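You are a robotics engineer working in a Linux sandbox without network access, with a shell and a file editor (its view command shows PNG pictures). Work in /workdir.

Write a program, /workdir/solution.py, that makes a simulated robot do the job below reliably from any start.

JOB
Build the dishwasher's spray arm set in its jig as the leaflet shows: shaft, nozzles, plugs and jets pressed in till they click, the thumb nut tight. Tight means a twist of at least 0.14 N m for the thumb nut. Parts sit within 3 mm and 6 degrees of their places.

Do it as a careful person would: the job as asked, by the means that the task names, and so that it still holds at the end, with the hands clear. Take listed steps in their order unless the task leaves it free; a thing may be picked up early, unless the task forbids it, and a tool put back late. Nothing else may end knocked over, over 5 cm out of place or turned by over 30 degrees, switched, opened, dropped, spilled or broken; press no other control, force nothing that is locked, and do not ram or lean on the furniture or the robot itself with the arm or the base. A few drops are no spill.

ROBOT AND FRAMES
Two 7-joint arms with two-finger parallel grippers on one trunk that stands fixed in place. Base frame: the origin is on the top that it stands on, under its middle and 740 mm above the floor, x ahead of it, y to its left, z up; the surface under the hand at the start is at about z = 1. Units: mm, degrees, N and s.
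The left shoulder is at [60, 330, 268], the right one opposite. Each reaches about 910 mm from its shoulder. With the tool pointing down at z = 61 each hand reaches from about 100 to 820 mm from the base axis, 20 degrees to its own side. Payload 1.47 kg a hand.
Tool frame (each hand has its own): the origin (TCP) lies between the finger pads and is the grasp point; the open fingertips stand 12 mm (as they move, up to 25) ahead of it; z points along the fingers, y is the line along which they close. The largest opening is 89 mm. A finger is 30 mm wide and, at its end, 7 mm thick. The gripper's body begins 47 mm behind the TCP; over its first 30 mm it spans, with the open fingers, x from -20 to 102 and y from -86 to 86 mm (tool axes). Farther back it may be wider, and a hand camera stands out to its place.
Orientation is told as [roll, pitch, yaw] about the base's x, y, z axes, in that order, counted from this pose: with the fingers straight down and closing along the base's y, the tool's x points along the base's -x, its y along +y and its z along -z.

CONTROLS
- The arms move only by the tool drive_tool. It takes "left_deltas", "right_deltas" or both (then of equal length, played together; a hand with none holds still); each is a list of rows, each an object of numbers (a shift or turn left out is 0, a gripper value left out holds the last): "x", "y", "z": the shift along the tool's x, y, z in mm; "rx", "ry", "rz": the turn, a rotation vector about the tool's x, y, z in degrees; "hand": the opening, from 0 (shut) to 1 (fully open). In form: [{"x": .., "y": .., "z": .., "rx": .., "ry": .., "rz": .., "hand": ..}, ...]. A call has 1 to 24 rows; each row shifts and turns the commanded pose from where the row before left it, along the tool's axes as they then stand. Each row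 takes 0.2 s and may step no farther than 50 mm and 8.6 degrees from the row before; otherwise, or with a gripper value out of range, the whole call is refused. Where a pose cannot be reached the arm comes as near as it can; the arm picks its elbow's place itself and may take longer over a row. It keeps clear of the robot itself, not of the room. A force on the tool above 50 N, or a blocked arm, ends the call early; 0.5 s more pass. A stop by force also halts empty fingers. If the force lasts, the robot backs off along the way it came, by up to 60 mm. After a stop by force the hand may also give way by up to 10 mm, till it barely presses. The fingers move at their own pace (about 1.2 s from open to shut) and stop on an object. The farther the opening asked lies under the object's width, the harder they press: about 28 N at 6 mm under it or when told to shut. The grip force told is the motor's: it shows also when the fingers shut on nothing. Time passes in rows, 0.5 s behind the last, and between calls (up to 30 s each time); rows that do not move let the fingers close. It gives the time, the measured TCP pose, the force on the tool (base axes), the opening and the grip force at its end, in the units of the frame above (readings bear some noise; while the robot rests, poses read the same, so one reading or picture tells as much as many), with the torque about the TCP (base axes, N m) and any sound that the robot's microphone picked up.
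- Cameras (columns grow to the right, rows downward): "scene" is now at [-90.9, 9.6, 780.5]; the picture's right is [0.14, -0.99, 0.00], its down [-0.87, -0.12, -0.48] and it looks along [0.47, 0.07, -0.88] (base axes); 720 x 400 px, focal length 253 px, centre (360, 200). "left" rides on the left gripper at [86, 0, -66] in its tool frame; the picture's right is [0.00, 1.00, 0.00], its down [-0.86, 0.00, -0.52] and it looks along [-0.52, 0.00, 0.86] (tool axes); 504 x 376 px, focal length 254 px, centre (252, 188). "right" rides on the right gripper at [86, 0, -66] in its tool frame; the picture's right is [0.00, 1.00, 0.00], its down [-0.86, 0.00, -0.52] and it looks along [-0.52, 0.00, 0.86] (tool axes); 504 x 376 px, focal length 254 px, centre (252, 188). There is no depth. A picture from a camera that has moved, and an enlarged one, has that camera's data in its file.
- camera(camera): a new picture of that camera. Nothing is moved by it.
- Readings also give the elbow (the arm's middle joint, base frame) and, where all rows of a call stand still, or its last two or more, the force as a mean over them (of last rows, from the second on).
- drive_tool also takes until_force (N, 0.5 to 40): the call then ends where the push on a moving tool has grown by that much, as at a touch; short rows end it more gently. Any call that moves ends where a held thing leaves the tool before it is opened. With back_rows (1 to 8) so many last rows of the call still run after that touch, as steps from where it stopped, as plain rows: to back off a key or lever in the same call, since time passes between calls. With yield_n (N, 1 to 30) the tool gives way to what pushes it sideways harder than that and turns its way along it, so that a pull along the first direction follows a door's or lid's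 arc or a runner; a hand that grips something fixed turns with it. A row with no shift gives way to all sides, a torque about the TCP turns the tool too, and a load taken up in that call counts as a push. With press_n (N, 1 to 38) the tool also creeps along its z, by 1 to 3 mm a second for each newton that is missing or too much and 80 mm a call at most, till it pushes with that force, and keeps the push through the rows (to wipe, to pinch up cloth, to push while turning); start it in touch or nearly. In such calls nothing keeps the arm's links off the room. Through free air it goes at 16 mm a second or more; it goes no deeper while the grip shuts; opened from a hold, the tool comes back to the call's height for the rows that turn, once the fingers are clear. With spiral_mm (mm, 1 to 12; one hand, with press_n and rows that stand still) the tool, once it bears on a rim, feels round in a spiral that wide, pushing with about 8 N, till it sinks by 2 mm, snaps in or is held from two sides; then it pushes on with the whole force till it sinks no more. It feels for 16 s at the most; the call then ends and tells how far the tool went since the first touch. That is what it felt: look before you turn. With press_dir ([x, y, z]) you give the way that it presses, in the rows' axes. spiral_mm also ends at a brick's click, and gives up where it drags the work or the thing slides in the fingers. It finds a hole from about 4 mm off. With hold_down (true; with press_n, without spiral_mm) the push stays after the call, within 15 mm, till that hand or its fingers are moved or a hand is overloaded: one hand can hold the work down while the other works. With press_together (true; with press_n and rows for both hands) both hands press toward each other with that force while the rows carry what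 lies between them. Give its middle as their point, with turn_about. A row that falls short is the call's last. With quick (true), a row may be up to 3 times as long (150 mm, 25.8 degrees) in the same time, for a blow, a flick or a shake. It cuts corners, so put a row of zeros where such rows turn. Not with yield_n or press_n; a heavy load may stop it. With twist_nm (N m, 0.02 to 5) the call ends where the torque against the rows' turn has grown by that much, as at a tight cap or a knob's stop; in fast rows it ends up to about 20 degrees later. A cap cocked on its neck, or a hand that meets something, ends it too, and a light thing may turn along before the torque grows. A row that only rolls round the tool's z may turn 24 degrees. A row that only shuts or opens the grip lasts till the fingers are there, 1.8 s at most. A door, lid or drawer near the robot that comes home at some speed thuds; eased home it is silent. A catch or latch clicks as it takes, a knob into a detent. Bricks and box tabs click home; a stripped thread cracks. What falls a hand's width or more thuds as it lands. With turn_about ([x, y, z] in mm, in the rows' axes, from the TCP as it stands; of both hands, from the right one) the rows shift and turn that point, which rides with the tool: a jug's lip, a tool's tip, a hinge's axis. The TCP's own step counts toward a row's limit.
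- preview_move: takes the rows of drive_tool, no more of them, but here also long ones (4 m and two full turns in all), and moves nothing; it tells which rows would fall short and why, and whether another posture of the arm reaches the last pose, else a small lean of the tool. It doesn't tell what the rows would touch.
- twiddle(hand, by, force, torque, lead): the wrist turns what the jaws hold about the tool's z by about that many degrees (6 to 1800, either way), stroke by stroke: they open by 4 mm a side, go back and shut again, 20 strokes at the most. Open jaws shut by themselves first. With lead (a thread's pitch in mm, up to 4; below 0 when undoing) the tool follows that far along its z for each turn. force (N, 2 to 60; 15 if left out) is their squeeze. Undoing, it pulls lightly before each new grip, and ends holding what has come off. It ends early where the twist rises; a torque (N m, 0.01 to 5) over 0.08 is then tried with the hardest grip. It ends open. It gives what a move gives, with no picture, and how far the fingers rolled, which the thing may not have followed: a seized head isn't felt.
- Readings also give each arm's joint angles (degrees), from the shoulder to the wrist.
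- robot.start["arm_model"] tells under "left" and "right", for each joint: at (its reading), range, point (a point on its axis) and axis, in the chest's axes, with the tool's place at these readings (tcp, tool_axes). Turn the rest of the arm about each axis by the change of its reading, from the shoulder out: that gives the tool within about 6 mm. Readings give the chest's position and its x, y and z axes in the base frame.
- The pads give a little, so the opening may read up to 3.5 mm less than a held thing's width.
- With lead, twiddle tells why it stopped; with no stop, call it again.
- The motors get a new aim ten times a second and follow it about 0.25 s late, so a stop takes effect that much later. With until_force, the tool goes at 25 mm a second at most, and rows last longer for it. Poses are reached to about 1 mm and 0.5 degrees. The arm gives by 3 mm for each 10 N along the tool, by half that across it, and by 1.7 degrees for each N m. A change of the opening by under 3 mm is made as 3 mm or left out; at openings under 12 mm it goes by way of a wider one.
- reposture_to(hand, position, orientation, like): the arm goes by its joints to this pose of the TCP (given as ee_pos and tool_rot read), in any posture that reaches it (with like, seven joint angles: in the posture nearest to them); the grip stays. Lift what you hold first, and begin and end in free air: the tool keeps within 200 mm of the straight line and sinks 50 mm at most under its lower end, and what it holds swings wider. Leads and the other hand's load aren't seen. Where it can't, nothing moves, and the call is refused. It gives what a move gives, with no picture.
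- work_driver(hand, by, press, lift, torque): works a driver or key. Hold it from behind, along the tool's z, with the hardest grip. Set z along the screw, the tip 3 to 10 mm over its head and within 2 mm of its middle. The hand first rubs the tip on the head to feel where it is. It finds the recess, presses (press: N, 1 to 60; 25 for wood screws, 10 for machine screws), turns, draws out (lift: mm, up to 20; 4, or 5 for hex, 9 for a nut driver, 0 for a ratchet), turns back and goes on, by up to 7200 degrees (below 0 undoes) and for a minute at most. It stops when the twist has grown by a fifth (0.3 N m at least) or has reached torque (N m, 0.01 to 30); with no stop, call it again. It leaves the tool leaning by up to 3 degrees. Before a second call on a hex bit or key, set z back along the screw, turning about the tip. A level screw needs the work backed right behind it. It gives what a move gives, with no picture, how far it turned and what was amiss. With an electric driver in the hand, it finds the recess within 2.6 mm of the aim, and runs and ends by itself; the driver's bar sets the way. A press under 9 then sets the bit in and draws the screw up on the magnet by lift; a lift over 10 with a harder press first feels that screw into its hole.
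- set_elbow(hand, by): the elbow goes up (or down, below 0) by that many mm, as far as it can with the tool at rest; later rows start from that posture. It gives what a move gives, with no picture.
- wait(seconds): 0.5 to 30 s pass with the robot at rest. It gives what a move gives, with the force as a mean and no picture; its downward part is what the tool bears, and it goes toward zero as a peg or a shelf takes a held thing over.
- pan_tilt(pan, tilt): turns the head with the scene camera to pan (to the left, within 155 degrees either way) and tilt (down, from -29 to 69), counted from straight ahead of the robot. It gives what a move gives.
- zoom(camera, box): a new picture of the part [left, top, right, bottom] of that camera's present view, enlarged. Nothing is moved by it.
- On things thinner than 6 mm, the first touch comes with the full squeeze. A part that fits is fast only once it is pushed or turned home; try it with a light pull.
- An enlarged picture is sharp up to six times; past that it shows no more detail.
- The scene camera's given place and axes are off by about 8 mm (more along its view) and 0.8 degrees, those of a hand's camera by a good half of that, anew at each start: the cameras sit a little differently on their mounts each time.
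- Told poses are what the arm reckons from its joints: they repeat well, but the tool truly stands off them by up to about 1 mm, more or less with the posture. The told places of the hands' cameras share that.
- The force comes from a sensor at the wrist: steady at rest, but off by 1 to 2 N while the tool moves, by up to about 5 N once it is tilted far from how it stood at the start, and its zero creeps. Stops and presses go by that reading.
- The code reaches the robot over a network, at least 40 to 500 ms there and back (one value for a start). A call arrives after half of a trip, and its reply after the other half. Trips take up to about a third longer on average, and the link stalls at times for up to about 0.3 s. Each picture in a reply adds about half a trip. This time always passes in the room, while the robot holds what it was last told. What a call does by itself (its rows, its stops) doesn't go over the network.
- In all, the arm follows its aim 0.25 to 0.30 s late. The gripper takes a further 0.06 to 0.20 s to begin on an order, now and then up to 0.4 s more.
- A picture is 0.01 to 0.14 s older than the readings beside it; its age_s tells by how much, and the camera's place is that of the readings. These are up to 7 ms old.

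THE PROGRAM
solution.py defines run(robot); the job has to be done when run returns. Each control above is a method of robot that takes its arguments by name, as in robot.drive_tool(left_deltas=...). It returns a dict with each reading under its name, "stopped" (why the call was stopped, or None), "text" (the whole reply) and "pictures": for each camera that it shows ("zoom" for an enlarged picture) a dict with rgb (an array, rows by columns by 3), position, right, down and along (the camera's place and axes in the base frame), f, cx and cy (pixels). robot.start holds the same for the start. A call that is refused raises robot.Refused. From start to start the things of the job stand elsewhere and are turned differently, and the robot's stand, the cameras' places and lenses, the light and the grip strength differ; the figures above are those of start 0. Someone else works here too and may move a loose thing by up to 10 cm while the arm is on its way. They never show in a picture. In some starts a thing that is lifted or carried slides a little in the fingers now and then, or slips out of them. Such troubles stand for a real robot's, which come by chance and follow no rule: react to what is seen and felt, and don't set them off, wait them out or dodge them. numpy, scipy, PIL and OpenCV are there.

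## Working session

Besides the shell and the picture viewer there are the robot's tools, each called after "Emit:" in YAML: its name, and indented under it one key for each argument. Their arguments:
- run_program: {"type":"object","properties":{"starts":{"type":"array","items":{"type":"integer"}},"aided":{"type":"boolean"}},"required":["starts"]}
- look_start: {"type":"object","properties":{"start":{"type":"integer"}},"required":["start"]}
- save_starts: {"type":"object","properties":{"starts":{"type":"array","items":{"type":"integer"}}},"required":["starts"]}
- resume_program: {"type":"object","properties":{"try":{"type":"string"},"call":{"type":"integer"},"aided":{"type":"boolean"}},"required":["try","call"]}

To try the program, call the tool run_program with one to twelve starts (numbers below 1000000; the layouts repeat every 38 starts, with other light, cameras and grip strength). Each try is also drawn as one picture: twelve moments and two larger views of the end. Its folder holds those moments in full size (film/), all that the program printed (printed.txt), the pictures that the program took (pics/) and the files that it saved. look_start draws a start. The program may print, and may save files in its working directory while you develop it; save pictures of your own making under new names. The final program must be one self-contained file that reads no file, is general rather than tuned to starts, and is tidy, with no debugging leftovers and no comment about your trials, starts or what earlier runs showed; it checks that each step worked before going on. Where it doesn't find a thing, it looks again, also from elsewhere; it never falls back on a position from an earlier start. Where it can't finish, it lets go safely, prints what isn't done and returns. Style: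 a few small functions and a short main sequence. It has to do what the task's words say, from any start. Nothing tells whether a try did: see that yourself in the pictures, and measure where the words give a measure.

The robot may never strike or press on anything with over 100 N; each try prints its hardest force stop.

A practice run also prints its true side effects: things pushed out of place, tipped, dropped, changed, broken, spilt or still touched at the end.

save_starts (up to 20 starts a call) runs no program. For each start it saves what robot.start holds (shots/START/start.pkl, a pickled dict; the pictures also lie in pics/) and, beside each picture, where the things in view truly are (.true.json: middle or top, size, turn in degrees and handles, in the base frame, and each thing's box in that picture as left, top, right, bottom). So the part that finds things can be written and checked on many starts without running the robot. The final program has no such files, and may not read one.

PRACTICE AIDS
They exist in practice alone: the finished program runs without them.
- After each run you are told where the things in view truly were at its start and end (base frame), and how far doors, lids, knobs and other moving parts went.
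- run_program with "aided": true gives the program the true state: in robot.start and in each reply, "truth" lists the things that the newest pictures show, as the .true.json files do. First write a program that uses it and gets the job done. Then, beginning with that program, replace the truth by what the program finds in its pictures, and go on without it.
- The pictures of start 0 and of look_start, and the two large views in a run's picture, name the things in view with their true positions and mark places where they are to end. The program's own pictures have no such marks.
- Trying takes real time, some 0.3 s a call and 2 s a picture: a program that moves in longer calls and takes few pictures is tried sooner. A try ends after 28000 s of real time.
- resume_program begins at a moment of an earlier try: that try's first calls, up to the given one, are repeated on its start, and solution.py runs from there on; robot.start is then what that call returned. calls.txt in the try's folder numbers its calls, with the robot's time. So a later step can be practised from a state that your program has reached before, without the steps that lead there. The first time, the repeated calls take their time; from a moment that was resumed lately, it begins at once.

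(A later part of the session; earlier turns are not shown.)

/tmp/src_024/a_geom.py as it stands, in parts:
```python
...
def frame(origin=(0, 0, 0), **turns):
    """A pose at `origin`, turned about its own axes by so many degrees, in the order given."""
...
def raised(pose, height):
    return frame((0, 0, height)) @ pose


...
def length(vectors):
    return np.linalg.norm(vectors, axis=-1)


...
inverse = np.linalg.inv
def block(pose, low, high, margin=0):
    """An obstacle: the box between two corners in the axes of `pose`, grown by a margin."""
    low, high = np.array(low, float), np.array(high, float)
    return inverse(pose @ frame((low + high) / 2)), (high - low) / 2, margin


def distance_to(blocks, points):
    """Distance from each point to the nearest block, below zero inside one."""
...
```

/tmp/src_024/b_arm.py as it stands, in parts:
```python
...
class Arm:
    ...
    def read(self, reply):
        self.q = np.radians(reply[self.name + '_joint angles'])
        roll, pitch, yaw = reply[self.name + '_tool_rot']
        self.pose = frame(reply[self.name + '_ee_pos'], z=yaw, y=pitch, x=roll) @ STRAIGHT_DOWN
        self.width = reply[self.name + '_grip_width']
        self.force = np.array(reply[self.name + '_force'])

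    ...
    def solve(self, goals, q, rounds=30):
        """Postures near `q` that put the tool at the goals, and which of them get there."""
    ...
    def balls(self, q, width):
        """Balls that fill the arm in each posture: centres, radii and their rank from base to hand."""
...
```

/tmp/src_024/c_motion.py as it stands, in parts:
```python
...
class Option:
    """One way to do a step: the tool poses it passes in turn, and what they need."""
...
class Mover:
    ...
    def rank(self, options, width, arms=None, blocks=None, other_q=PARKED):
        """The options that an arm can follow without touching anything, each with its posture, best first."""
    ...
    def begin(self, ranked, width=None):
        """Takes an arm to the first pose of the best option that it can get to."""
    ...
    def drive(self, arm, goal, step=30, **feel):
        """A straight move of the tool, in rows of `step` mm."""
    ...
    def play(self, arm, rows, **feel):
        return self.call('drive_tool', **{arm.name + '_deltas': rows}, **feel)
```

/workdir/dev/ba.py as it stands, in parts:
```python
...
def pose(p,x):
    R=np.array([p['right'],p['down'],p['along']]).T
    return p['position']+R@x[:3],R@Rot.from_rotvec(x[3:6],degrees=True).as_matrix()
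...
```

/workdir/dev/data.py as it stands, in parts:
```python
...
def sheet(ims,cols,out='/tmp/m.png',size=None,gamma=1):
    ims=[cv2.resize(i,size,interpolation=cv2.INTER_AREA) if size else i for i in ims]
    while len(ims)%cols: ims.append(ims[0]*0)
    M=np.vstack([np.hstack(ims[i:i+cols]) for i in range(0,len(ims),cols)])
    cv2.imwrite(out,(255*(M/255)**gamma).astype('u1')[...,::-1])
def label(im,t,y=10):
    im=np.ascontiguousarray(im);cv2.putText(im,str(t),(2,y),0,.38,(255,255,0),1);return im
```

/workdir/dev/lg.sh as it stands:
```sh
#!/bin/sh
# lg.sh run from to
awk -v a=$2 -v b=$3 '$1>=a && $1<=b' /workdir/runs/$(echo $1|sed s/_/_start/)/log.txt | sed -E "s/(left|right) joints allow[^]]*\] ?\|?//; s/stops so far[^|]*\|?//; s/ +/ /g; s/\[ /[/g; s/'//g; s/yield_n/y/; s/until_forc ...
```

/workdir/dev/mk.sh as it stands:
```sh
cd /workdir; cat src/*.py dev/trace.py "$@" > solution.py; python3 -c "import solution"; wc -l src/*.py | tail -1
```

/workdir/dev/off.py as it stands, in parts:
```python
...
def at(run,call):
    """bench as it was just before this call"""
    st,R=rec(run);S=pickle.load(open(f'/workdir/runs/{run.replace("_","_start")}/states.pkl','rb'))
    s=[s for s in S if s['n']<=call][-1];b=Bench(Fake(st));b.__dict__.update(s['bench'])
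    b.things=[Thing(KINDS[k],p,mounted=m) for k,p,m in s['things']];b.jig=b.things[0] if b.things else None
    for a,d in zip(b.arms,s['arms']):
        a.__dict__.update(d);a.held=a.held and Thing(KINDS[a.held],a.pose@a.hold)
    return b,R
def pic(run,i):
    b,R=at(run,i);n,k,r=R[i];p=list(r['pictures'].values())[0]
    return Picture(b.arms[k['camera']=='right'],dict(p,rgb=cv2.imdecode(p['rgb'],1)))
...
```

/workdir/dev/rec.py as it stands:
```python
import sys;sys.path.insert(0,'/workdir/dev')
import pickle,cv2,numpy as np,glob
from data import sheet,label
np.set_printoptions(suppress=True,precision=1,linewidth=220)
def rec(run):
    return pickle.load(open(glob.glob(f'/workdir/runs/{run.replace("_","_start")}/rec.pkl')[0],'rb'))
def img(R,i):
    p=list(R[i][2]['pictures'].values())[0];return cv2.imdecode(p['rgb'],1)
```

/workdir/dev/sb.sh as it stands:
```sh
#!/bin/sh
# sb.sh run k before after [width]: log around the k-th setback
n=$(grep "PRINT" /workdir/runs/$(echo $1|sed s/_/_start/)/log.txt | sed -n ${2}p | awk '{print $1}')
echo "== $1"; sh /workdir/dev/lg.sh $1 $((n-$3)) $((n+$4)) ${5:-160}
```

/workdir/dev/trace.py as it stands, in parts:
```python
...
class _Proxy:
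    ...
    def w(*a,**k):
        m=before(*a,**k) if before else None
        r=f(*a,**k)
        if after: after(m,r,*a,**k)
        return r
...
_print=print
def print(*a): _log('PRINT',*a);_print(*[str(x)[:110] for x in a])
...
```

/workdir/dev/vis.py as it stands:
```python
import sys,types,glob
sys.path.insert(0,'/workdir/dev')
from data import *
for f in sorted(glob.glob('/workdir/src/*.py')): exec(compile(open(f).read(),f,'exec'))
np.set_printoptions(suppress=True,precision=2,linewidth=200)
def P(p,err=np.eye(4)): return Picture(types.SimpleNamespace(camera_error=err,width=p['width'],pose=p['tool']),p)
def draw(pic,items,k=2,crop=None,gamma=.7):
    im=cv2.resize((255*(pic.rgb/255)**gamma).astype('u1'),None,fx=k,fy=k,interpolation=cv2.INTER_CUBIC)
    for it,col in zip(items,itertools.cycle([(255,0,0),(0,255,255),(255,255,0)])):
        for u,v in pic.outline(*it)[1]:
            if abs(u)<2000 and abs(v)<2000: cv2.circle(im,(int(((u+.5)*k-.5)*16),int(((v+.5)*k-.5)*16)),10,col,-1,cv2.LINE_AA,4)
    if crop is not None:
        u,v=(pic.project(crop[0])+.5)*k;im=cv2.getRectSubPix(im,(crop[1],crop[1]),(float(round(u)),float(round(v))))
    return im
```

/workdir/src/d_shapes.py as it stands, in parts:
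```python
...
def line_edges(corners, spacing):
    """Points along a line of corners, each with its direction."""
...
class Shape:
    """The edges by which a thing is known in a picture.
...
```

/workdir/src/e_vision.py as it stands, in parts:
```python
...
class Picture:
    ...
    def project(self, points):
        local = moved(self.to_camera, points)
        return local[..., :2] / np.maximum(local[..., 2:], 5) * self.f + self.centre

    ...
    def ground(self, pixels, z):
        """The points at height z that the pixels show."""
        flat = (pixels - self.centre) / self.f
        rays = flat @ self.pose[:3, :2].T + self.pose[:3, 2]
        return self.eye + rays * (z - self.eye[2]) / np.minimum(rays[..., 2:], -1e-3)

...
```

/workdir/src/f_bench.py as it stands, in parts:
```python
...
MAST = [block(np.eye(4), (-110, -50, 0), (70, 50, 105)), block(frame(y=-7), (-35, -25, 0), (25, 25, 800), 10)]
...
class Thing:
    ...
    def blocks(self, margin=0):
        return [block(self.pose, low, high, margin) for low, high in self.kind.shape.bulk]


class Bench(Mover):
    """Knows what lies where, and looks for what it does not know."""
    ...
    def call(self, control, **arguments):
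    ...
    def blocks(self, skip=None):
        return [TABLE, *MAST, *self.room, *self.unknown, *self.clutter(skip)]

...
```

Emit:
run_program:
  starts: [18]
  aided: true

```text
start 18: the program ran to its end; ended at 316 s after 153 calls; force stops 0; side effects: none; picture: runs/026_start18/film.png
truly, at the start (base frame, mm): seal ring middle [635.0, -173.0, 4.0], turned -78.0 degrees; bearing bush middle [148.0, -236.0, 5.0], turned 130.0 degrees; bearing bush middle [443.0, -127.0, 7.0], turned -89.0 degrees; spacer sleeve middle [238.0, -163.0, 14.0], turned 136.0 degrees; wash arm middle [266.0, 160.0, 12.0], turned 95.0 degrees; rinse arm middle [468.0, 214.0, 10.0], turned 90.0 degrees; arm shaft middle [591.0, -91.0, 62.0], turned 29.0 degrees; flush plug middle [172.0, 393.0, 11.0], turned 125.0 degrees; wash nozzle middle [613.0, 431.0, 11.0], turned -165.0 degrees; wash nozzle middle [515.0, 610.0, 11.0], turned -177.0 degrees; wash nozzle middle [518.0, 533.0, 13.0], turned 145.0 degrees; wash nozzle middle [337.0, 601.0, 13.0], turned -142.0 degrees; wash nozzle middle [399.0, 593.0, 13.0], turned 146.0 degrees; rinse jet middle [446.0, -64.0, 13.0], turned 178.0 degrees; rinse jet middle [324.0, -103.0, 13.0], turned -35.0 degrees; thumb nut middle [527.0, -87.0, 11.0], turned -72.0 degrees
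truly, at the end (base frame, mm): seal ring middle [635.0, -173.0, 4.0], turned -78.0 degrees; bearing bush middle [148.0, -236.0, 5.0], turned 130.0 degrees; bearing bush middle [443.0, -127.0, 7.0], turned -89.0 degrees; spacer sleeve middle [238.0, -163.0, 14.0], turned 136.0 degrees; wash arm middle [266.0, 160.0, 12.0], turned 95.0 degrees; rinse arm middle [468.0, 214.0, 10.0], turned 90.0 degrees; arm shaft middle [591.0, -91.0, 62.0], turned 29.0 degrees; flush plug middle [172.0, 393.0, 11.0], turned 125.0 degrees; wash nozzle middle [613.0, 431.0, 11.0], turned -165.0 degrees; wash nozzle middle [515.0, 610.0, 11.0], turned -177.0 degrees; wash nozzle middle [518.0, 533.0, 13.0], turned 145.0 degrees; wash nozzle middle [337.0, 601.0, 13.0], turned -142.0 degrees; wash nozzle middle [399.0, 593.0, 13.0], turned 146.0 degrees; rinse jet middle [446.0, -64.0, 13.0], turned 178.0 degrees; thumb nut middle [527.0, -87.0, 11.0], turned -72.0 degrees; spray arm jig middle [370.0, 180.0, 55.0], turned -90.0 degrees
```

```bash
cd /workdir && cat runs/026_start18/out.txt | tr -d "',"
```

```text
blind {} [0.3 0.3 -0.3] [0.4 0.1 -0.3] [0.8 0.1 4.8] [0.5 0.1 9.8] [0.5 0.1 14.5] [0.1 -0.3 19.8] [0.3 -0.1 23.9] [0.0 -0.3 29.7] [0.1 -0.2 29.5]
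corr  {} [0.2 0.6 -0.1] [0.1 -0.3 4.5] [0.3 -0.2 10.5] [0.1 -0.1 14.9] [0.2 -0.1 19.1] [0.4 -0.3 25.4] [-0.2 -0.2 30.2]
blind {until_force: 7} [-0.7 -0.2 0.6] [-0.7 -0.2 0.3] [-0.7 -0.3 5.3] [-0.7 -0.4 9.7] [-0.1 -0.3 14.9] [-0.1 -0.3 20.0] [-0.3 -0.4 24.6] [-0.2 -0.3 29.4] [-0.2 -0.3 29.3]
corr  {until_force: 7} [-0.4 0.3 0.4] [0.9 0.3 5.1] [0.3 0.7 9.8] [-0.2 -0.5 14.5] [0.2 0.2 20.8] [0.0 0.3 25.1] [-0.1 0.4 29.7]
blind {until_force: 7 yield_n: 1} [-0.3 -0.3 -0.1] [-0.1 -0.2 -0.0] [0.2 -0.3 4.5] [0.1 -0.3 9.5] [0.0 -0.3 14.3] [0.2 -0.4 19.2] [0.2 -0.3 24.5] [-0.1 -0.4 29.2] [0.0 -0.3 29.0]
corr  {until_force: 7 yield_n: 1} [-0.1 0.1 0.1] [0.5 0.2 5.0] [-0.9 0.3 9.8] [-0.1 0.3 14.9] [-0.1 0.2 19.6] [0.2 0.3 25.3] [-0.1 -0.0 30.7]
blind {until_force: 7 yield_n: 2.5} [-0.1 0.2 -0.9] [-0.1 0.2 -0.5] [-0.1 0.3 4.9] [-0.1 0.2 9.6] [-0.1 -0.0 14.3] [0.1 -0.0 19.3] [-0.2 -0.0 23.9] [-0.3 0.1 29.2] [-0.2 0.1 29.1]
corr  {until_force: 7 yield_n: 2.5} [-0.6 -0.3 -0.2] [0.7 -0.0 5.5] [0.2 -0.0 9.9] [0.2 -0.2 14.3] [0.2 -0.1 19.8] [0.0 -0.3 25.4] [0.0 -0.5 29.9]
still [-0.4 0.5 -0.5] [0.8 -0.0 1.0] [-0.8 -0.4 -0.3] [0.8 0.4 -0.6] [-0.7 -0.4 0.5] [-0.2 0.5 -0.5] [0.5 -0.0 1.0]
zero [0.5 0.1 0.9] [0.5 0.1 0.9] [0.5 0.1 0.9] [0.5 0.1 0.9]
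blind {} [0.3 -0.3 -0.1] [0.3 -0.3 -0.2] [0.3 -0.7 4.7] [0.4 -0.6 9.6] [0.4 -0.5 15.5] [0.3 -0.1 20.0] [0.5 -0.3 24.2] [0.4 -0.6 29.5] [0.4 -0.5 29.4]
corr  {} [0.3 0.1 0.0] [0.2 -0.3 4.9] [0.2 -0.2 9.3] [0.5 -0.2 14.8] [-0.5 -0.5 19.3] [-0.2 0.5 25.5] [-0.3 0.7 29.5]
blind {until_force: 7} [0.6 -0.3 0.2] [0.7 -0.3 -0.1] [0.8 -0.6 5.7] [0.8 -0.4 10.0] [0.4 -0.0 14.7] [0.6 -0.7 19.3] [0.5 -0.3 24.5] [0.4 -0.6 29.4] [0.5 -0.5 29.3]
corr  {until_force: 7} [-0.1 -0.3 -0.1] [-0.1 -0.2 5.1] [0.2 -0.2 9.6] [0.0 0.1 15.5] [0.1 -0.3 19.1] [-0.1 0.4 26.0] [0.1 -0.8 29.6]
blind {until_force: 7 yield_n: 1} [-0.5 -0.2 0.8] [-0.5 -0.2 1.0] [-0.4 0.1 5.0] [-0.7 -0.0 10.2] [-0.4 0.3 14.7] [-0.5 0.1 20.9] [-0.6 0.1 25.0] [-0.6 0.1 29.6] [-0.6 0.2 29.4]
corr  {until_force: 7 yield_n: 1} [0.6 0.2 0.1] [-0.9 -0.3 5.7] [0.1 -0.0 10.1] [0.4 -0.0 14.6] [-0.2 -0.1 19.5] [-0.4 0.0 25.9] [0.7 0.2 29.4]
blind {until_force: 7 yield_n: 2.5} [0.3 -0.3 -0.1] [0.6 -0.5 0.3] [0.6 -0.6 4.6] [0.1 -0.2 10.0] [0.2 -0.7 15.0] [0.3 -0.3 19.9] [0.3 -0.7 25.3] [0.2 -0.6 29.6] [0.2 -0.6 29.4]
corr  {until_force: 7 yield_n: 2.5} [0.3 -0.4 0.4] [0.4 0.8 5.5] [-0.5 0.1 10.0] [-0.2 0.4 13.9] [-0.0 -0.1 21.0] [-0.4 -0.1 25.1] [0.0 -0.0 29.1]
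still [-0.0 0.2 0.4] [0.2 -0.7 0.5] [-0.0 0.4 -0.4] [0.1 0.4 -0.4] [-0.9 -0.5 0.9] [0.9 0.6 -0.9] [-0.4 -0.1 0.4]
zero [-0.3 -0.2 0.3] [-0.3 -0.2 0.3] [-0.3 -0.2 0.3] [-0.3 -0.2 0.3]
time_s: 315.8
left_ee_pos: [369.7 -20.0 239.7]
left_tool_rot: [0.1 0.2 -150.0]
left_force: [-0.1 -0.1 0.5]
left_mean force: [-0.18 -0.08 0.36]
left_wrist_torque: [0.01 -0.01 0.01]
left_grip_width: 89.0
left_grip_force: 0.0
left_joint angles: [38.9 -0.9 9.7 116.0 0.0 64.8 78.5]
left_elbow: [91.0 292.9 561.9]
right_ee_pos: [212.3 -329.8 459.7]
right_tool_rot: [-0.1 -29.8 -179.9]
right_force: [-0.1 -0.4 -0.5]
right_mean force: [0.01 -0.41 -0.44]
right_wrist_torque: [0.05 0.02 -0.03]
right_grip_width: 89.0
right_grip_force: 0.0
right_joint angles: [-0.3 -30.1 0.2 105.0 0.0 134.8 -0.2]
right_elbow: [-42.0 -329.0 547.8]
left joints allow a turn about the tools z of: [250.0 -90.0]
chest position: [0.1 -0.1 268.1]
chest axes: [[1.0 0.0 0.0] [0.0 1.0 0.0] [0.0 0.0 1.0]]
head pan tilt: [23.7 63.3]
```

```bash
cd /workdir && sh dev/sb.sh 025_30 2 22 22 150 | grep -v "w 8[89]"; sh dev/sb.sh 025_8 1 10 14 150| grep -v "w 8[89]"; sh dev/sb.sh 025_8 2 10 25 150| grep -v "w 8[89]"
```

```text
== 025_30
 339 690.5 refresh right True nozzle[316 -134 80]t90 [1.2 2.4 0. ]
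 341 695.2 drive r {uf: 8} [318.9 -140.4 100.9] [0.3 39.9 -73.2] F [-0.1 -0.3 0.7] w 29.6 0 
 342 696.8 drive r [318.7 -140.6 101. ] [0.1 39.9 -73.5] F [-0.3 -0.3 0.7] w 16.0 28 
 343 698.5 PUTDOWN right nozzle 130
 347 710.9 drive r {uf: 3} [194.8 28.7 31.6] [0. 39.9 45.2] F [-0.1 -0.1 0.5] w 16.0 28 st 18: FORCE
 348 712.2 drive r [194.8 28.7 31.6] [0. 39.9 45.3] F [-0.2 0. 0.1] w 24.5 0 
 352 721.3 drive l [212.3 329.9 460. ] [0.2 -30.1 179.7] F [0.1 -0.3 0.6] w 29.6 0 
 357 730.0 refresh left True nozzle[240 411 11]t0 [2.8 -0.7 0. ]
 359 734.6 drive l {uf: 8} [240.3 411.4 37.2] [0. -0.4 -74.9] F [0.3 -1.3 0.3] w 29.6 0 
 360 736.3 drive l [240. 411.4 37.1] [0.5 -0.4 -74.9] F [0.2 -0.7 0.2] w 16.0 28 
 361 737.9 PRINT Setback: no arm reaches there
 361 737.9 PUTDOWN left nozzle 0
 364 748.8 drive l {uf: 3} [189.9 182.7 38.9] [0. -0.1 135. ] F [0.1 -0.7 0.5] w 16.0 28 st 19: FORCE
 365 750.3 drive l [189.9 182.7 38.9] [0. -0.1 135. ] F [-0.1 -0.6 0.1] w 24.8 0 
 369 759.8 drive r [212.2 -329.9 460. ] [-0.1 -30.1 -179.8] F [-0.1 0.1 0. ] w 29.6 0 
 373 766.2 refresh right True nozzle[189 183 13]t0 [-0.6 0.1 0.2]
 375 770.7 drive r {uf: 8} [187.9 183.1 39.7] [0.4 -0.1 104.5] F [0.1 0.2 0.1] w 29.6 0 
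 376 772.4 drive r [187.9 183.2 40. ] [0.4 -0.1 104.5] F [0. 0.1 0.4] w 16.0 28 
 381 780.4 hold 0.66 [0. -0.2 0. ] r[-0. -0.5 -0. ] at [0.5 -0.2 38. ]
 382 780.4 locate True 0.94 0.94 [0.1 2.7 -0. ] r[0. 0. -0.4] at [319.7 -144.3 64. ]
== 025_8
 194 383.1 drive l [370.2 -134.6 97. ] [1.2 0.1 -119. ] F [0.1 -0.5 0.3] w 28.3 0 
 195 384.4 MOUNT plug (0.0, 167.0, 12.0)
 197 390.1 drive r [212.5 -329.5 460.3] [-0.1 -30.1 -179.8] F [0.2 0.8 0.7] w 34.4 0 
 200 395.1 refresh right False plug[423 -150 13]t61 [0. 0. 0.]
 204 405.2 refresh left False plug[423 -150 13]t61 [0. 0. 0.]
 204 405.2 PRINT Setback: the plug is not where it was seen, or out of reach
 205 407.9 drive l [464.3 -149.5 140.6] [0.1 -4.1 179.8] F [0. -0.4 0.5] w 34.4 0 
 210 415.4 refresh left True plug[476 329 12]t90 [2.2 1.7 0. ]
 212 419.8 drive l {uf: 8} [492. 329.1 31.4] [0. -26.2 -178.9] F [-0.6 -1.5 2.3] w 34.4 0 
 213 421.3 drive l [492. 329.1 31.4] [0. -26.2 -178.9] F [-0.7 -1.4 2.7] w 20.7 28 
 214 422.8 PUTDOWN left plug 64
== 025_8
 380 737.7 MOUNT sleeve (0.0, 0.0, 58.0)
 382 742.2 drive r [212.9 -330.2 460.3] [0.1 -29.9 -179.9] F [-0.3 1.4 0.7] w 35.5 0 
 386 748.7 refresh right True sleeve[178 -217 12]t0 [2.3 0.1 0. ]
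 388 753.0 drive r {uf: 8} [177.9 -216.5 33.9] [0. -0.2 149.8] F [-0.5 1. 0.6] w 35.5 0 
 389 754.5 drive r [178.2 -216. 34.1] [-0.2 0. 150. ] F [-0.3 1.1 0.4] w 22.0 28 
 390 756.1 PRINT Setback: no arm reaches there
 390 756.1 PUTDOWN right sleeve 0
 391 756.1 REFUSED reposture_to it found no way there; nothing moved
 395 771.6 drive r {uf: 3} [251.4 76. 36. ] [0. 0.1 0.1] F [-0.7 0.9 1. ] w 22.0 28 st 20: FORCE
 396 773.4 drive r [251.5 75.9 36. ] [0. 0.1 0.1] F [-0.3 1.2 0.4] w 30.0 0 
 401 783.9 drive l [212.6 330.2 459.8] [-0.2 -30. 180. ] F [-0.8 -1.9 2.3] w 35.5 0 
 404 788.1 refresh left True sleeve[251 75 14]t1 [0.3 -0.8 0.1]
 406 792.3 drive l {uf: 8} [251.5 74.9 34.7] [0.6 -0.6 90. ] F [0.3 -0.4 0.6] w 35.5 0 
 407 793.8 drive l [251.5 74.7 34.8] [0.6 -0.5 90. ] F [0.4 -0.5 0.6] w 21.3 28 
 412 801.2 hold 0.81 [0.2 0.1 0. ] r[0.1 1.3 -0. ] at [-0.1 0.1 32.8]
 413 801.2 locate True 0.55 0.54 [0. 0.3 -0. ] r[0. 0. 0.] at [371.4 29.4 71.9]
 415 804.8 drive l {uf: 6} [371.9 29.3 172.6] [0. -1.3 179.7] F [0. -0.6 0.6] w 21.3 28 
 415 804.8 home [372.3 29.5 104.8] now [371.9 29.3 172.6]
```

```bash
cd /workdir && sh dev/sb.sh 025_8 3 7 14 150 | grep -v "w 8[89]"; sh dev/sb.sh 025_6 4 32 22 150| grep -v "w 8[89]"; sh dev/sb.sh 025_9 1 10 5 150| grep -v "w 8[89]"; grep -c REFUSED runs/025*/log.txt | tr '\n' ' '
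```

```text
== 025_8
 546 1053.8 refresh left True jet[602 -297 10]t0 [2.8 -0.2 0. ]
 548 1058.3 drive l {uf: 8} [583.6 -299.9 29.1] [1.2 64.3 -178.9] F [1.7 -0.5 -2.2] w 27.9 0 the left wrist leant on something, up to 10 N
 549 1059.4 drive l [583.3 -300.3 29.2] [1.2 64.5 -179.1] F [1.8 -0.6 -2.1] w 20.7 0 the left wrist leant on something, up to 10 N
 550 1060.7 drive l [535.3 -294.4 44.5] [-0.7 63.9 179.3] F [2. -0.4 -2.1] w 20.7 0 the left wrist leant on something, up to 14 N
 550 1060.7 PRINT Setback: the fingers missed the jet
 559 1073.2 scan right [550. -204. 239.] pics 4 jet[602 -299 10]t0
 560 1080.0 drive r [550.2 -204.1 238.8] [0. 31. 89.9] F [-0.4 1. 0.1] w 27.9 0 
 563 1082.9 refresh right True jet[600 -298 10]t0 [-1.7 1. 0. ]
== 025_6
 449 900.3 drive r {uf: 6} [371.3 -44.3 152. ] [-0.3 0. -179.9] F [0.7 -1.2 -0.4] w 13.7 28 
 449 900.3 home [371.3 -44.1 141.3] now [371.3 -44.3 152. ]
 450 903.9 drive r {y: 1, uf: 7} [371.5 -44.3 142.8] [0.2 0.5 -179.9] F [0.5 -1.3 0.5] w 13.7 28 
 451 909.1 drive r {y: 2.5, uf: 26} [371.2 -44.5 136.9] [-0.1 0.4 -179.7] F [-0.2 -2.1 1.9] w 13.7 28 heard: snap | st 23: FORCE
 452 910.3 drive r [371.4 -44.4 137. ] [-0.1 0.4 -179.7] F [0.6 -1. 1.3] w 21.4 0 
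 453 911.7 MOUNT jet (0.0, -165.0, 8.0)
 454 913.7 drive r [371.3 -44.5 196.5] [-0.1 0.4 -179.7] F [0.7 -0.9 -0.2] w 27.7 0 
 457 916.4 refresh right True jet[396 -309 12]t0 [2.4 0.1 0. ]
 459 920.7 drive r {uf: 8} [395.9 -308.8 38.2] [-0.2 -0.1 119.9] F [0.4 -1.2 0.2] w 27.7 0 
 460 922.3 drive r [395.8 -308.9 38.2] [-0.2 -0.1 119.9] F [0.5 -0.9 0.5] w 14.0 27 
 465 928.4 hold 0.6 [-0.1 -0.2 0. ] r[0.1 -0.4 -0. ] at [0.6 -0.2 36.2]
 466 928.4 locate True 0.84 0.83 [2.1 -0.7 -0. ] r[0. 0. 0.6] at [372.1 -134.6 104. ]
 468 932.1 drive r {uf: 6} [371.1 -134.5 152.2] [0. 0.3 149.6] F [0.2 -1.3 0.6] w 14.0 28 
 468 932.1 home [371.4 -134.3 140.2] now [371.1 -134.5 152.2]
 469 936.1 drive r {y: 1, uf: 7} [371.5 -134.3 141.3] [0. 0.3 149.6] F [-0.6 -1.7 2.9] w 14.0 28 
 470 941.3 drive r {y: 2.5, uf: 26} [371. -135.2 137. ] [-0.2 0.3 149.7] F [-0.3 -1.9 1.9] w 14.0 28 heard: snap | st 23: FORCE
 471 942.9 drive r [371.2 -135. 137.1] [-0.2 0.3 149.7] F [0.6 -1. 0.8] w 21.4 0 
 472 944.2 MOUNT jet (0.0, 75.0, 8.0)
 473 945.9 drive r [370.7 -134.9 196.3] [-0.2 0.3 149.7] F [0.1 -1.5 0.1] w 27.7 0 
 477 951.8 refresh right True jet[254 -390 12]t0 [1.6 1. 0. ]
 479 956.2 drive r {uf: 8} [254.1 -389.5 38.9] [0.3 0.1 120.3] F [0.5 -1.3 0.5] w 27.7 0 
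 480 957.8 drive r [254.4 -389.6 38.9] [0.2 0.1 120.3] F [0.4 -1.4 0.6] w 14.0 28 
 481 959.4 PRINT Setback: no arm reaches there
 481 959.4 PUTDOWN right jet 0
 482 959.4 REFUSED reposture_to it found no way there; nothing moved
 486 975.6 drive r {uf: 3} [250.4 -83. 39. ] [0.1 -0.1 -59.7] F [0. -1.5 0.8] w 14.0 27 st 19: FORCE
 487 976.7 drive r [250.4 -83. 38.9] [0.1 -0.1 -59.7] F [0.1 -1.4 0.5] w 21.4 0 
 492 987.3 drive l [213.1 329.9 459.9] [0.1 -30. 179.7] F [0. 0.3 -0.8] w 28.5 0 
 495 991.4 refresh left True jet[251 -84 12]t0 [0.7 -1.3 -0.1]
 497 995.8 drive l {uf: 8} [251.4 -83.9 38.4] [0.4 0. 29.9] F [0.5 0.4 -0.7] w 28.5 0 
 498 997.2 drive l [250.9 -84.3 38.6] [0.4 0. 29.8] F [0.3 0.4 0. ] w 14.0 28 
 503 1003.3 hold 0.61 [-0.2 0.1 0. ] r[0. 0.1 -0. ] at [-0.4 0.1 36.6]
== 025_9
 117 266.5 hold 0.67 [0.2 0.1 0. ] r[0. 1.2 -0. ] at [-0.2 0.1 27.1]
 118 266.5 locate True 0.7 0.7 [0.2 0. -0. ] r[0. 0. 0.] at [269.5 29.9 34. ]
 120 271.5 drive r {uf: 6} [270.2 29.6 166.3] [0. -1.3 150. ] F [-0.2 -0.2 -0.1] w 26.8 25 
 120 271.5 home [270.2 29.6 61.1] now [270.2 29.6 166.3]
 121 277.4 drive r {y: 1, uf: 7} [270.3 29.5 147.3] [0.1 -1.2 150. ] F [-0.1 -0.8 0. ] w 26.8 25 st 24: FORCE
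 122 281.8 drive r {y: 2, uf: 8} [271. 29.7 95.2] [0. -1.3 150. ] F [-0.1 -0.5 -0.1] w 26.8 25 
 123 283.1 drive r [271. 29.7 95.2] [0. -1.2 150. ] F [-0.2 -0.3 -0.3] w 36.0 0 
 127 288.3 locate True 0.63 0.62 [-0.4 0.1 -0. ] r[0. 0. 0.] at [269.1 30. 34. ]
 127 288.3 is_in True 0.86 [-0. -0.6 0.4] r[1.1 0.6 -0. ]
 127 288.3 MOUNT bush (0.0, 0.0, 28.0)
 127 288.3 PRINT Setback: the bush is not where it was seen, or out of reach
 128 297.1 drive r [295.6 -15.4 170.2] [0. -9.2 120. ] F [-0.2 0. -0.4] w 38.4 0 
 131 300.4 refresh right True bush[390 -310 7]t0 [1.5 0. 0. ]
runs/025_start0/log.txt:0 runs/025_start18/log.txt:0 runs/025_start2/log.txt:0 runs/025_start21/log.txt:0 runs/025_start24/log.txt:0 runs/025_start27/log.txt:0 runs/025_start30/log.txt:1 runs/025_start35/log.txt:0 runs/025_start6/log.txt:1 runs/025_start7/log.txt:0 runs/025_start8/log.txt:1 runs/025_start9/log.txt:0 
```

```bash
cd /workdir && cat > /tmp/a.py <<'E'
exec(open('/workdir/dev/off.py').read())
ims=[]
def boxshape(lo,hi):
    E=[]
    for z in (lo[2],hi[2]): E.append(line_edges([(lo[0],lo[1],z),(hi[0],lo[1],z),(hi[0],hi[1],z),(lo[0],hi[1],z),(lo[0],lo[1],z)],4))
    for x in (lo[0],hi[0]):
        for y in (lo[1],hi[1]): E.append(line_edges([(x,y,lo[2]),(x,y,hi[2])],4))
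    return Shape(E)
C=[]
for s in (9,0,2,18,35,6,30,8,7,21,24,27):
    run=f'025_{s}';st,R=rec(run)
    for i in range(len(R)):
        if R[i][0]=='camera':
            p=list(R[i][2]['pictures'].values())[0];e=np.array(p['position']);d=np.array((30,0,50))-e
            u=np.array([d@p['right'],d@p['down']])/(d@p['along'])*p['f']
            if d@p['along']>0 and abs(u[0])<215 and -150<u[1]<60: C.append((run,i,e))
for c in C: print(c)
for run,i,e in C[:6]:
    p=pic(run,i);ims.append(label(draw(p,[(boxshape((-110,-50,0),(70,50,105)),np.eye(4))],3,crop=((30,0,40),480)),f'{run} {i} {e.round()}'))
sheet(ims,3)
b,R=at('025_8',548);a=b.arms[0]
c,r,k=a.balls(a.q[None],a.width)
for t in b.things:
    g=distance_to(t.blocks(),c[0])-r
    if g.min()<30: print(t.kind.name,t.middle,g.min().round(1),c[0][g.argmin()],r[g.argmin()],k[g.argmin()])
print((c[0,:,2]-r)[k>0].min(), c[0][k==5],c[0][k==4],np.degrees(a.q))
print([(t['name'],t['centre']) for t in R[545][2]['truth']])
E
python3 /tmp/a.py; sh dev/lg.sh 025_8 520 546 150
```

```text
('025_9', 159, array([199. , 116.6, 273.9]))
('025_9', 422, array([110. ,  13.7, 339.4]))
('025_0', 60, array([ 89.5, 193.6, 340.9]))
('025_18', 20, array([230.9, -75.1, 341.5]))
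('025_6', 39, array([129.2, 177.1, 340.3]))
('025_6', 433, array([ 466. , -139.7,  349.8]))
('025_30', 2, array([349.6, -28.2, 469.7]))
('025_30', 33, array([170.9, -36.1, 342.1]))
('025_30', 65, array([230. , -37.1, 341.3]))
('025_30', 467, array([318.4, 173.4, 349.1]))
('025_8', 60, array([ 88.7,  97.9, 340. ]))
('025_7', 2, array([349.9, -75.9, 469.2]))
('025_7', 62, array([129.5, -41.1, 340.7]))
('025_21', 3, array([350.1, -62.5, 469.6]))
('025_21', 164, array([467.8,  97.6, 309.5]))
('025_21', 380, array([465.8,  93.9, 349.7]))
('025_24', 2, array([349.5, -68.1, 469.6]))
('025_24', 56, array([130.1, 115.1, 340.4]))
('025_24', 201, array([129.1, -65.4, 339.6]))
('025_27', 2, array([ 350.4, -107.8,  469.9]))
('025_27', 42, array([150.6, 156.8, 340. ]))
jig [372.1  27.5  13.9] 10.1 [ 370.8 -225.6  154.2] 50.0 4.0
jet holder [ 377.6 -361.3   18. ] 19.7 [ 477.8 -299.2   80.3] 56.0 6.0
jet [ 601.8 -297.4   10.5] 4.0 [ 598.4 -282.4    9.5] 4.0 6.0
rinse arm [372.1  27.5 111.9] 3.7 [ 370.8 -225.6  154.2] 50.0 4.0
jet [ 373.1 -137.5  114.4] 23.9 [ 334.  -166.   190.3] 52.0 3.0
5.466617789438999 [[ 358.8 -298.8  137.4]
 [ 394.9 -298.9  120.1]] [[ 370.8 -225.6  154.2]
 [ 391.6 -239.   197.7]] [ 62.8  84.8  -7.4  32.7 -69.4  51.5 106. ]
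[('seal ring', [370.0, 30.0, 38.0]), ('bearing bush', [635.0, -233.0, 5.0]), ('bearing bush', [370.0, 31.0, 47.0]), ('spacer sleeve', [370.0, 30.0, 84.0]), ('wash arm', [370.0, 29.0, 62.0]), ('rinse arm', [371.0, 29.0, 104.0]), ('arm shaft', [370.0, 30.0, 76.0]), ('flush plug', [370.0, 196.0, 75.0]), ('flush plug', [370.0, -138.0, 75.0]), ('wash nozzle', [370.0, -56.0, 75.0]), ('wash nozzle', [370.0, -96.0, 75.0]), ('wash nozzle', [370.0, 74.0, 75.0]), ('wash nozzle', [370.0, 114.0, 75.0]), ('wash nozzle', [370.0, 154.0, 75.0]), ('wash nozzle', [370.0, -16.0, 75.0]), ('rinse jet', [601.0, -297.0, 11.0])]
 521 1001.5 drive l {uf: 6} [371.7 104.5 151.7] [-0.2 0.1 149.9] F [0.2 -0.5 0.3] w 14.1 28 
 521 1001.5 home [370.7 104.3 140.8] now [371.7 104.5 151.7]
 522 1005.2 drive l {y: 1, uf: 7} [370.3 104.3 142.1] [0. -0.3 149.9] F [-0.1 -0.4 2.7] w 14.1 28 
 523 1010.0 drive l {y: 2.5, uf: 26} [370.5 104.2 137.1] [0.1 0.3 149.9] F [-1.4 0.2 3.4] w 14.1 28 st 21: FORCE
 524 1010.0 hold 0.58 [0. 0.1 -5.5] r[0.1 0.3 0. ] at [0.6 -0. 31.4]
 525 1012.6 drive l [370.7 104. 137.1] [0.1 0.3 149.9] F [0. -0.6 0.2] w 21.7 0 
 527 1016.4 drive l [370.8 104.4 196.4] [0.1 0.3 149.9] F [0. -0.5 0.2] w 88.7 0 
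 529 1017.9 locate True 0.92 0.94 [0.3 -1.7 -0. ] r[0. 0. 0.2] at [371.6 102.5 103.9]
 529 1017.9 is_in True 0.69 [0.6 0.9 2.8] r[-1.3 -0.2 0. ]
 529 1017.9 COMEDOWN
 530 1020.6 drive l [423.7 103.9 246.1] [-0.1 -8.9 179.9] F [-0.4 -0.8 0.6] w 0.0 23 
 532 1027.6 drive l {uf: 8} [371.7 102.4 150.2] [0. 0.1 150.5] F [-1.6 0.4 4.7] w 0.0 22 
 533 1030.8 drive l {press_n: 33} [372.7 101.7 148.8] [0. 0.1 150.5] F [-11.8 6.8 33.2] w 0.0 22 heard: snap
 534 1032.7 MOUNT jet (0.0, 165.0, 8.0)
 536 1036.9 drive r [212.7 -329.9 460. ] [0.1 -30.1 -179.9] F [-0.1 1. 0.2] w 27.6 0 
 539 1040.9 refresh right True jet[599 -297 10]t180 [-0.8 1.7 0. ]
 541 1046.1 drive l [212. 330.1 459.9] [0.1 -29.8 179.9] F [-1. -1.7 1.9] w 27.9 0 
 546 1053.8 refresh left True jet[602 -297 10]t0 [2.8 -0.2 0. ]
```

View /tmp/m.png

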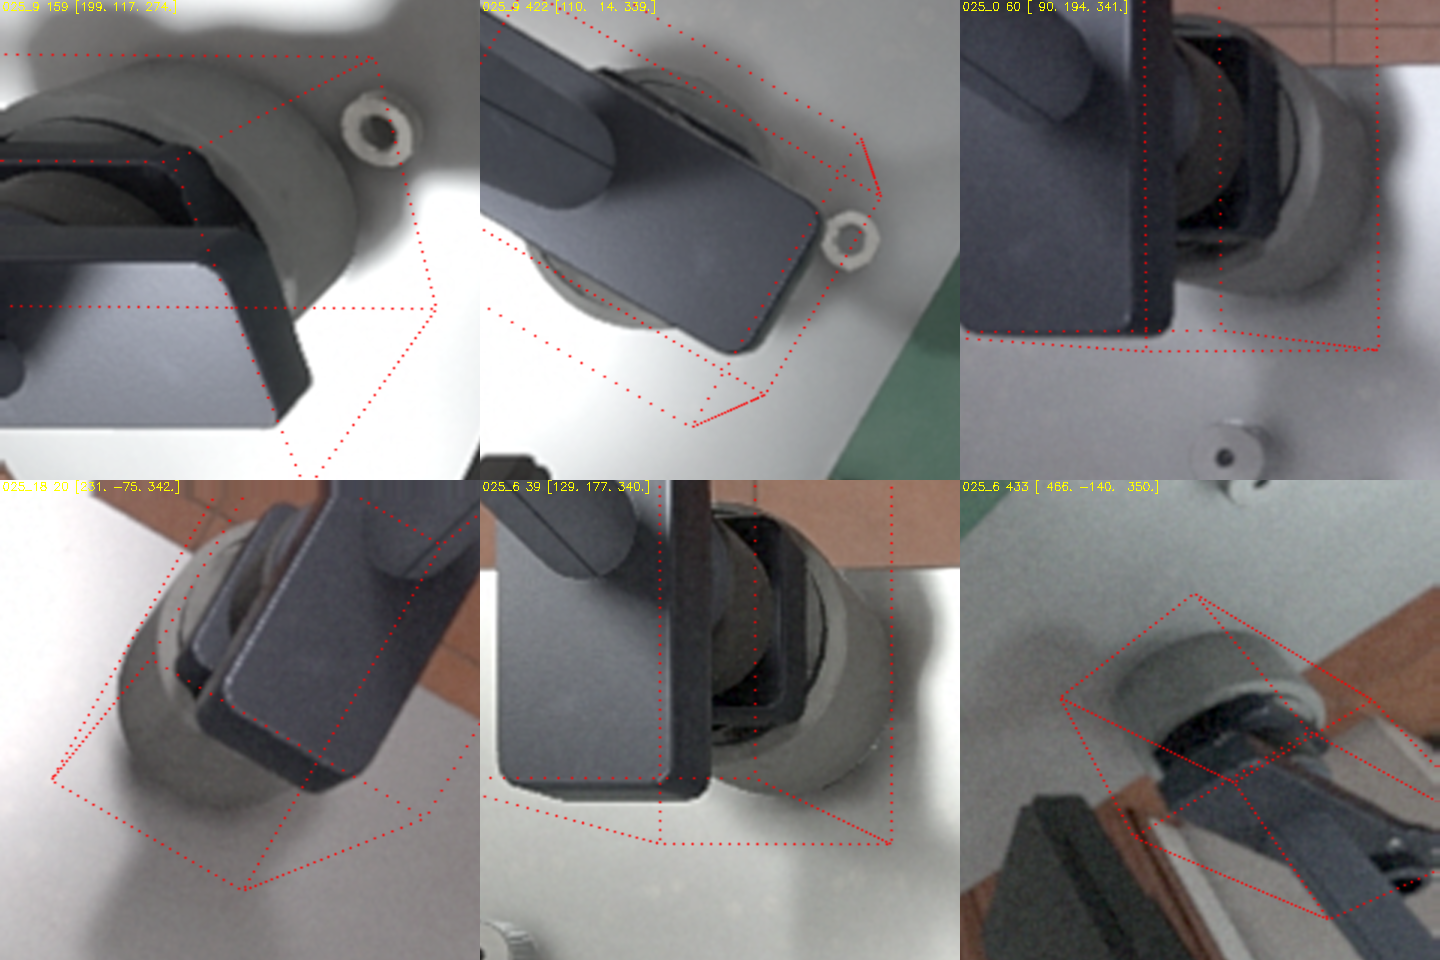

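```bash
cd /workdir && cat >> dev/off.py <<'E'
def boxshape(lo,hi):
    E=[]
    for z in (lo[2],hi[2]): E.append(line_edges([(lo[0],lo[1],z),(hi[0],lo[1],z),(hi[0],hi[1],z),(lo[0],hi[1],z),(lo[0],lo[1],z)],4))
    for x in (lo[0],hi[0]):
        for y in (lo[1],hi[1]): E.append(line_edges([(x,y,lo[2]),(x,y,hi[2])],4))
    return Shape(E)
def blockitems(blocks): return [(boxshape(-h-m,h+m),inverse(t)) for t,h,m in blocks]
def tri(obs):
    A=0;B=0
    for p,px in obs:
        d=p.pose[:3,:3]@np.array([*(np.array(px)-p.centre)/p.f,1]);d/=length(d);M=np.eye(3)-np.outer(d,d);A=A+M;B=B+M@p.eye
    X=np.linalg.solve(A,B);return X,[length(p.project(X)-px).round(1) for p,px in obs]
E
cat > /tmp/a.py <<'E'
exec(open('/workdir/dev/off.py').read())
def o(run,i,u,v):
    p=pic(run,i);c=(p.project((30,0,40))+.5)*3
    return p,(np.round(c)+(u-239.5,v-239.5)+.5)/3-.5
print(tri([o('025_9',422,348,215),o('025_0',60,180,337),o('025_6',39,188,310),o('025_18',20,352,303),o('025_9',159,222,263)]))
print(tri([o('025_9',422,264,360),o('025_6',39,18,310),o('025_18',20,218,208),o('025_9',159,280,428)]))
print(tri([o('025_0',60,293,236),o('025_6',39,305,242),o('025_9',159,180,160)]))
for run,i,u,v in (('025_9',159,355,220),('025_9',159,160,60),('025_18',20,118,200),('025_18',20,215,330),('025_6',39,412,180)):
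    p,px=o(run,i,u,v);print(p.ground(px,0))
ims=[]
for run,i in (('025_21',164),('025_30',467),('025_7',2),('025_6',433)):
    p=pic(run,i);ims.append(label(draw(p,blockitems(MAST),3,crop=((10,0,90),480)),f'{run} {i}'))
sheet(ims,2)
E
python3 /tmp/a.py
```

```text
(array([ 72.6,  24.9, 104.8]), [np.float64(0.9), np.float64(1.8), np.float64(1.2), np.float64(0.8), np.float64(0.9)])
(array([ 72.2, -25.4, 107. ]), [np.float64(2.2), np.float64(2.9), np.float64(4.3), np.float64(1.2)])
(array([34.8, 32.9, 57.6]), [np.float64(2.6), np.float64(2.5), np.float64(0.6)])
[ 47.2 -10.8   0. ]
[-3.8 48.3  0. ]
[ 15.8 -46.1   0. ]
[44.8 21.1  0. ]
[-9.4 50.4  0. ]
```

View /tmp/m.png

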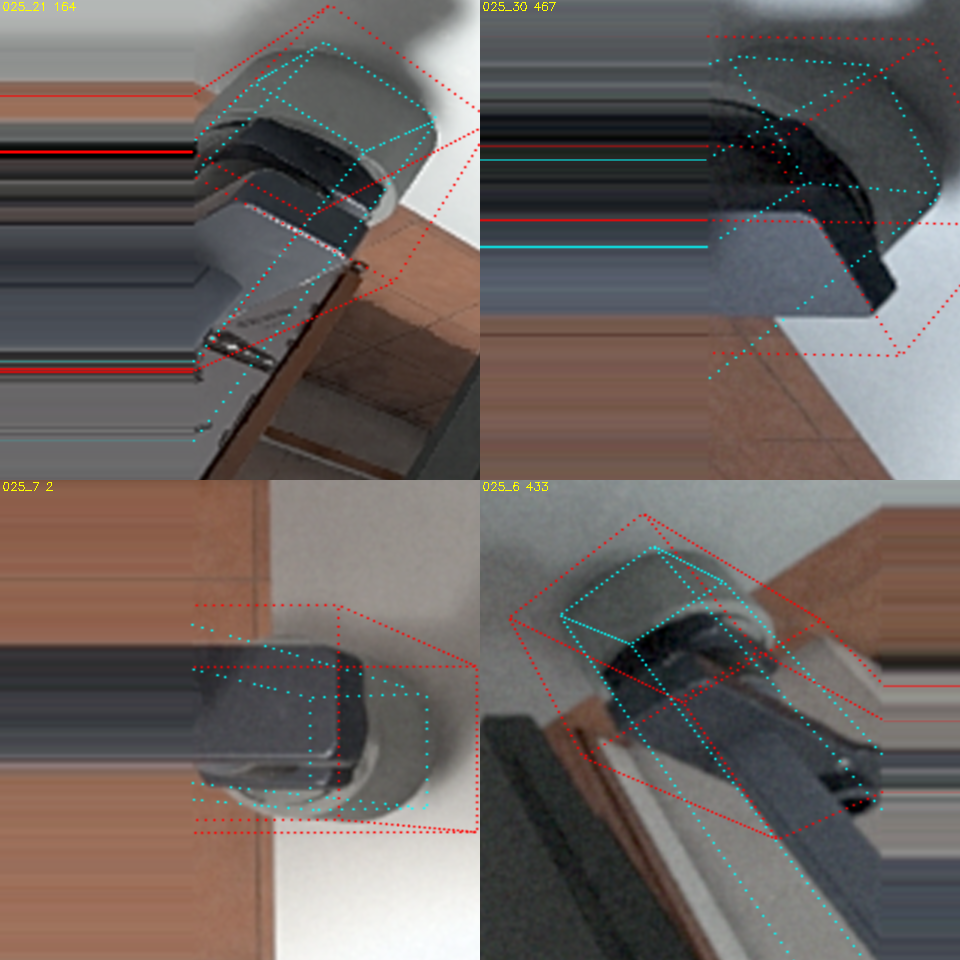

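```bash
cd /workdir && cat > /tmp/x1.py <<'E'

def run(robot):
    b=Bench(robot)
    b.unknown=[block(np.eye(4),(330,-50,0),(410,410,110))]
    out=[]
    for j,place,turn in ((0,(370,240,14),0),(0,(370,120,14),-30),(0,(540,150,2),0),(0,(560,20,0),60),(1,(370,120,14),30),(1,(300,-200,2),0)):
        a=b.arms[j]
        home=raised(frame(place,z=turn,x=180),25)
        try:
            o=b.begin(b.rank([Option([raised(home,130)])],0,[a]),0)
        except Failed as e: _print(e);continue
        e0=(a.pose-o.poses[0])[:3,3]
        E=[]
        for k in range(4):
            b.play(a,[{'z':25}]);E.append((a.pose-o.poses[0])[:2,3])
        _print('repos',e0,'then',np.mean(E,0))
        r=b.drive(a,raised(home,-5),1,until_force=3)
        rows=[]
        for d in ({'z':0},{'z':2},{'z':2},{'z':2},{'x':-1},{'x':-1},{'x':-1},{'y':1},{'y':-2},{'y':1,'x':3},{'z':-6}):
            b.play(a,[d]);w=b.call('wait',seconds=1)
            rows.append((d,a.pose,a.q,np.array(w[a.name+'_mean force']),np.array(w[a.name+'_wrist_torque'])))
        out.append((j,rows))
        b.drive(a,raised(home,130))
    _print(r['stopped']);_print([l for l in r['text'].split('\n') if 'commanded' in l])
    _pk.dump((robot.start,out),open('out.pkl','wb'))
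E
sh dev/mk.sh /tmp/x1.py
```

```text
 1444 total
```

Emit:
run_program:
  starts: [18]
  aided: true

```text
start 18: the program ran to its end; ended at 289 s after 178 calls; force stops 3, the hardest at 50 N; side effects: none; picture: runs/027_start18/film.png
truly, at the start (base frame, mm): seal ring middle [635.0, -173.0, 4.0], turned -78.0 degrees; bearing bush middle [148.0, -236.0, 5.0], turned 130.0 degrees; bearing bush middle [443.0, -127.0, 7.0], turned -89.0 degrees; spacer sleeve middle [238.0, -163.0, 14.0], turned 136.0 degrees; wash arm middle [266.0, 160.0, 12.0], turned 95.0 degrees; rinse arm middle [468.0, 214.0, 10.0], turned 90.0 degrees; arm shaft middle [591.0, -91.0, 62.0], turned 29.0 degrees; flush plug middle [172.0, 393.0, 11.0], turned 125.0 degrees; wash nozzle middle [613.0, 431.0, 11.0], turned -165.0 degrees; wash nozzle middle [515.0, 610.0, 11.0], turned -177.0 degrees; wash nozzle middle [518.0, 533.0, 13.0], turned 145.0 degrees; wash nozzle middle [337.0, 601.0, 13.0], turned -142.0 degrees; wash nozzle middle [399.0, 593.0, 13.0], turned 146.0 degrees; rinse jet middle [446.0, -64.0, 13.0], turned 178.0 degrees; rinse jet middle [324.0, -103.0, 13.0], turned -35.0 degrees; thumb nut middle [527.0, -87.0, 11.0], turned -72.0 degrees
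truly, at the end (base frame, mm): seal ring middle [635.0, -173.0, 4.0], turned -78.0 degrees; bearing bush middle [148.0, -236.0, 5.0], turned 130.0 degrees; bearing bush middle [443.0, -127.0, 7.0], turned -89.0 degrees; spacer sleeve middle [238.0, -163.0, 14.0], turned 136.0 degrees; wash arm middle [266.0, 160.0, 12.0], turned 95.0 degrees; rinse arm middle [468.0, 214.0, 10.0], turned 90.0 degrees; arm shaft middle [591.0, -91.0, 62.0], turned 29.0 degrees; wash nozzle middle [613.0, 431.0, 11.0], turned -165.0 degrees; wash nozzle middle [515.0, 610.0, 11.0], turned -177.0 degrees; wash nozzle middle [518.0, 533.0, 13.0], turned 145.0 degrees; wash nozzle middle [337.0, 601.0, 13.0], turned -142.0 degrees; wash nozzle middle [399.0, 593.0, 13.0], turned 146.0 degrees; rinse jet middle [446.0, -64.0, 13.0], turned 178.0 degrees; rinse jet middle [324.0, -103.0, 13.0], turned -35.0 degrees; rinse jet middle [170.0, -115.0, 11.0], turned -92.0 degrees; rinse jet middle [255.0, -91.0, 13.0], turned 109.0 degrees
repos [-0.2 -0.1  0.1] then [-0.1  0. ]
repos [0.  0.2 0. ] then [0.2 0.2]
repos [ 0.  -0.2  0. ] then [ 0.6 -0.8]
repos [ 0.   0.3 -0.1] then [ 0.1 -0.1]
repos [ 0.   0.4 -0.1] then [0.1 0. ]
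repos [-0.3 -0.4  0.2] then [-0.2 -0.1]
stopped in row 13 (right hand): the force on the tool passed its limit at 50 N (the readings are from after the stop); the commanded pose is now the measured one
['stopped in row 13 (right hand): the force on the tool passed its limit at 50 N (the readings are from after the stop); the commanded pose is now the measured one']
```

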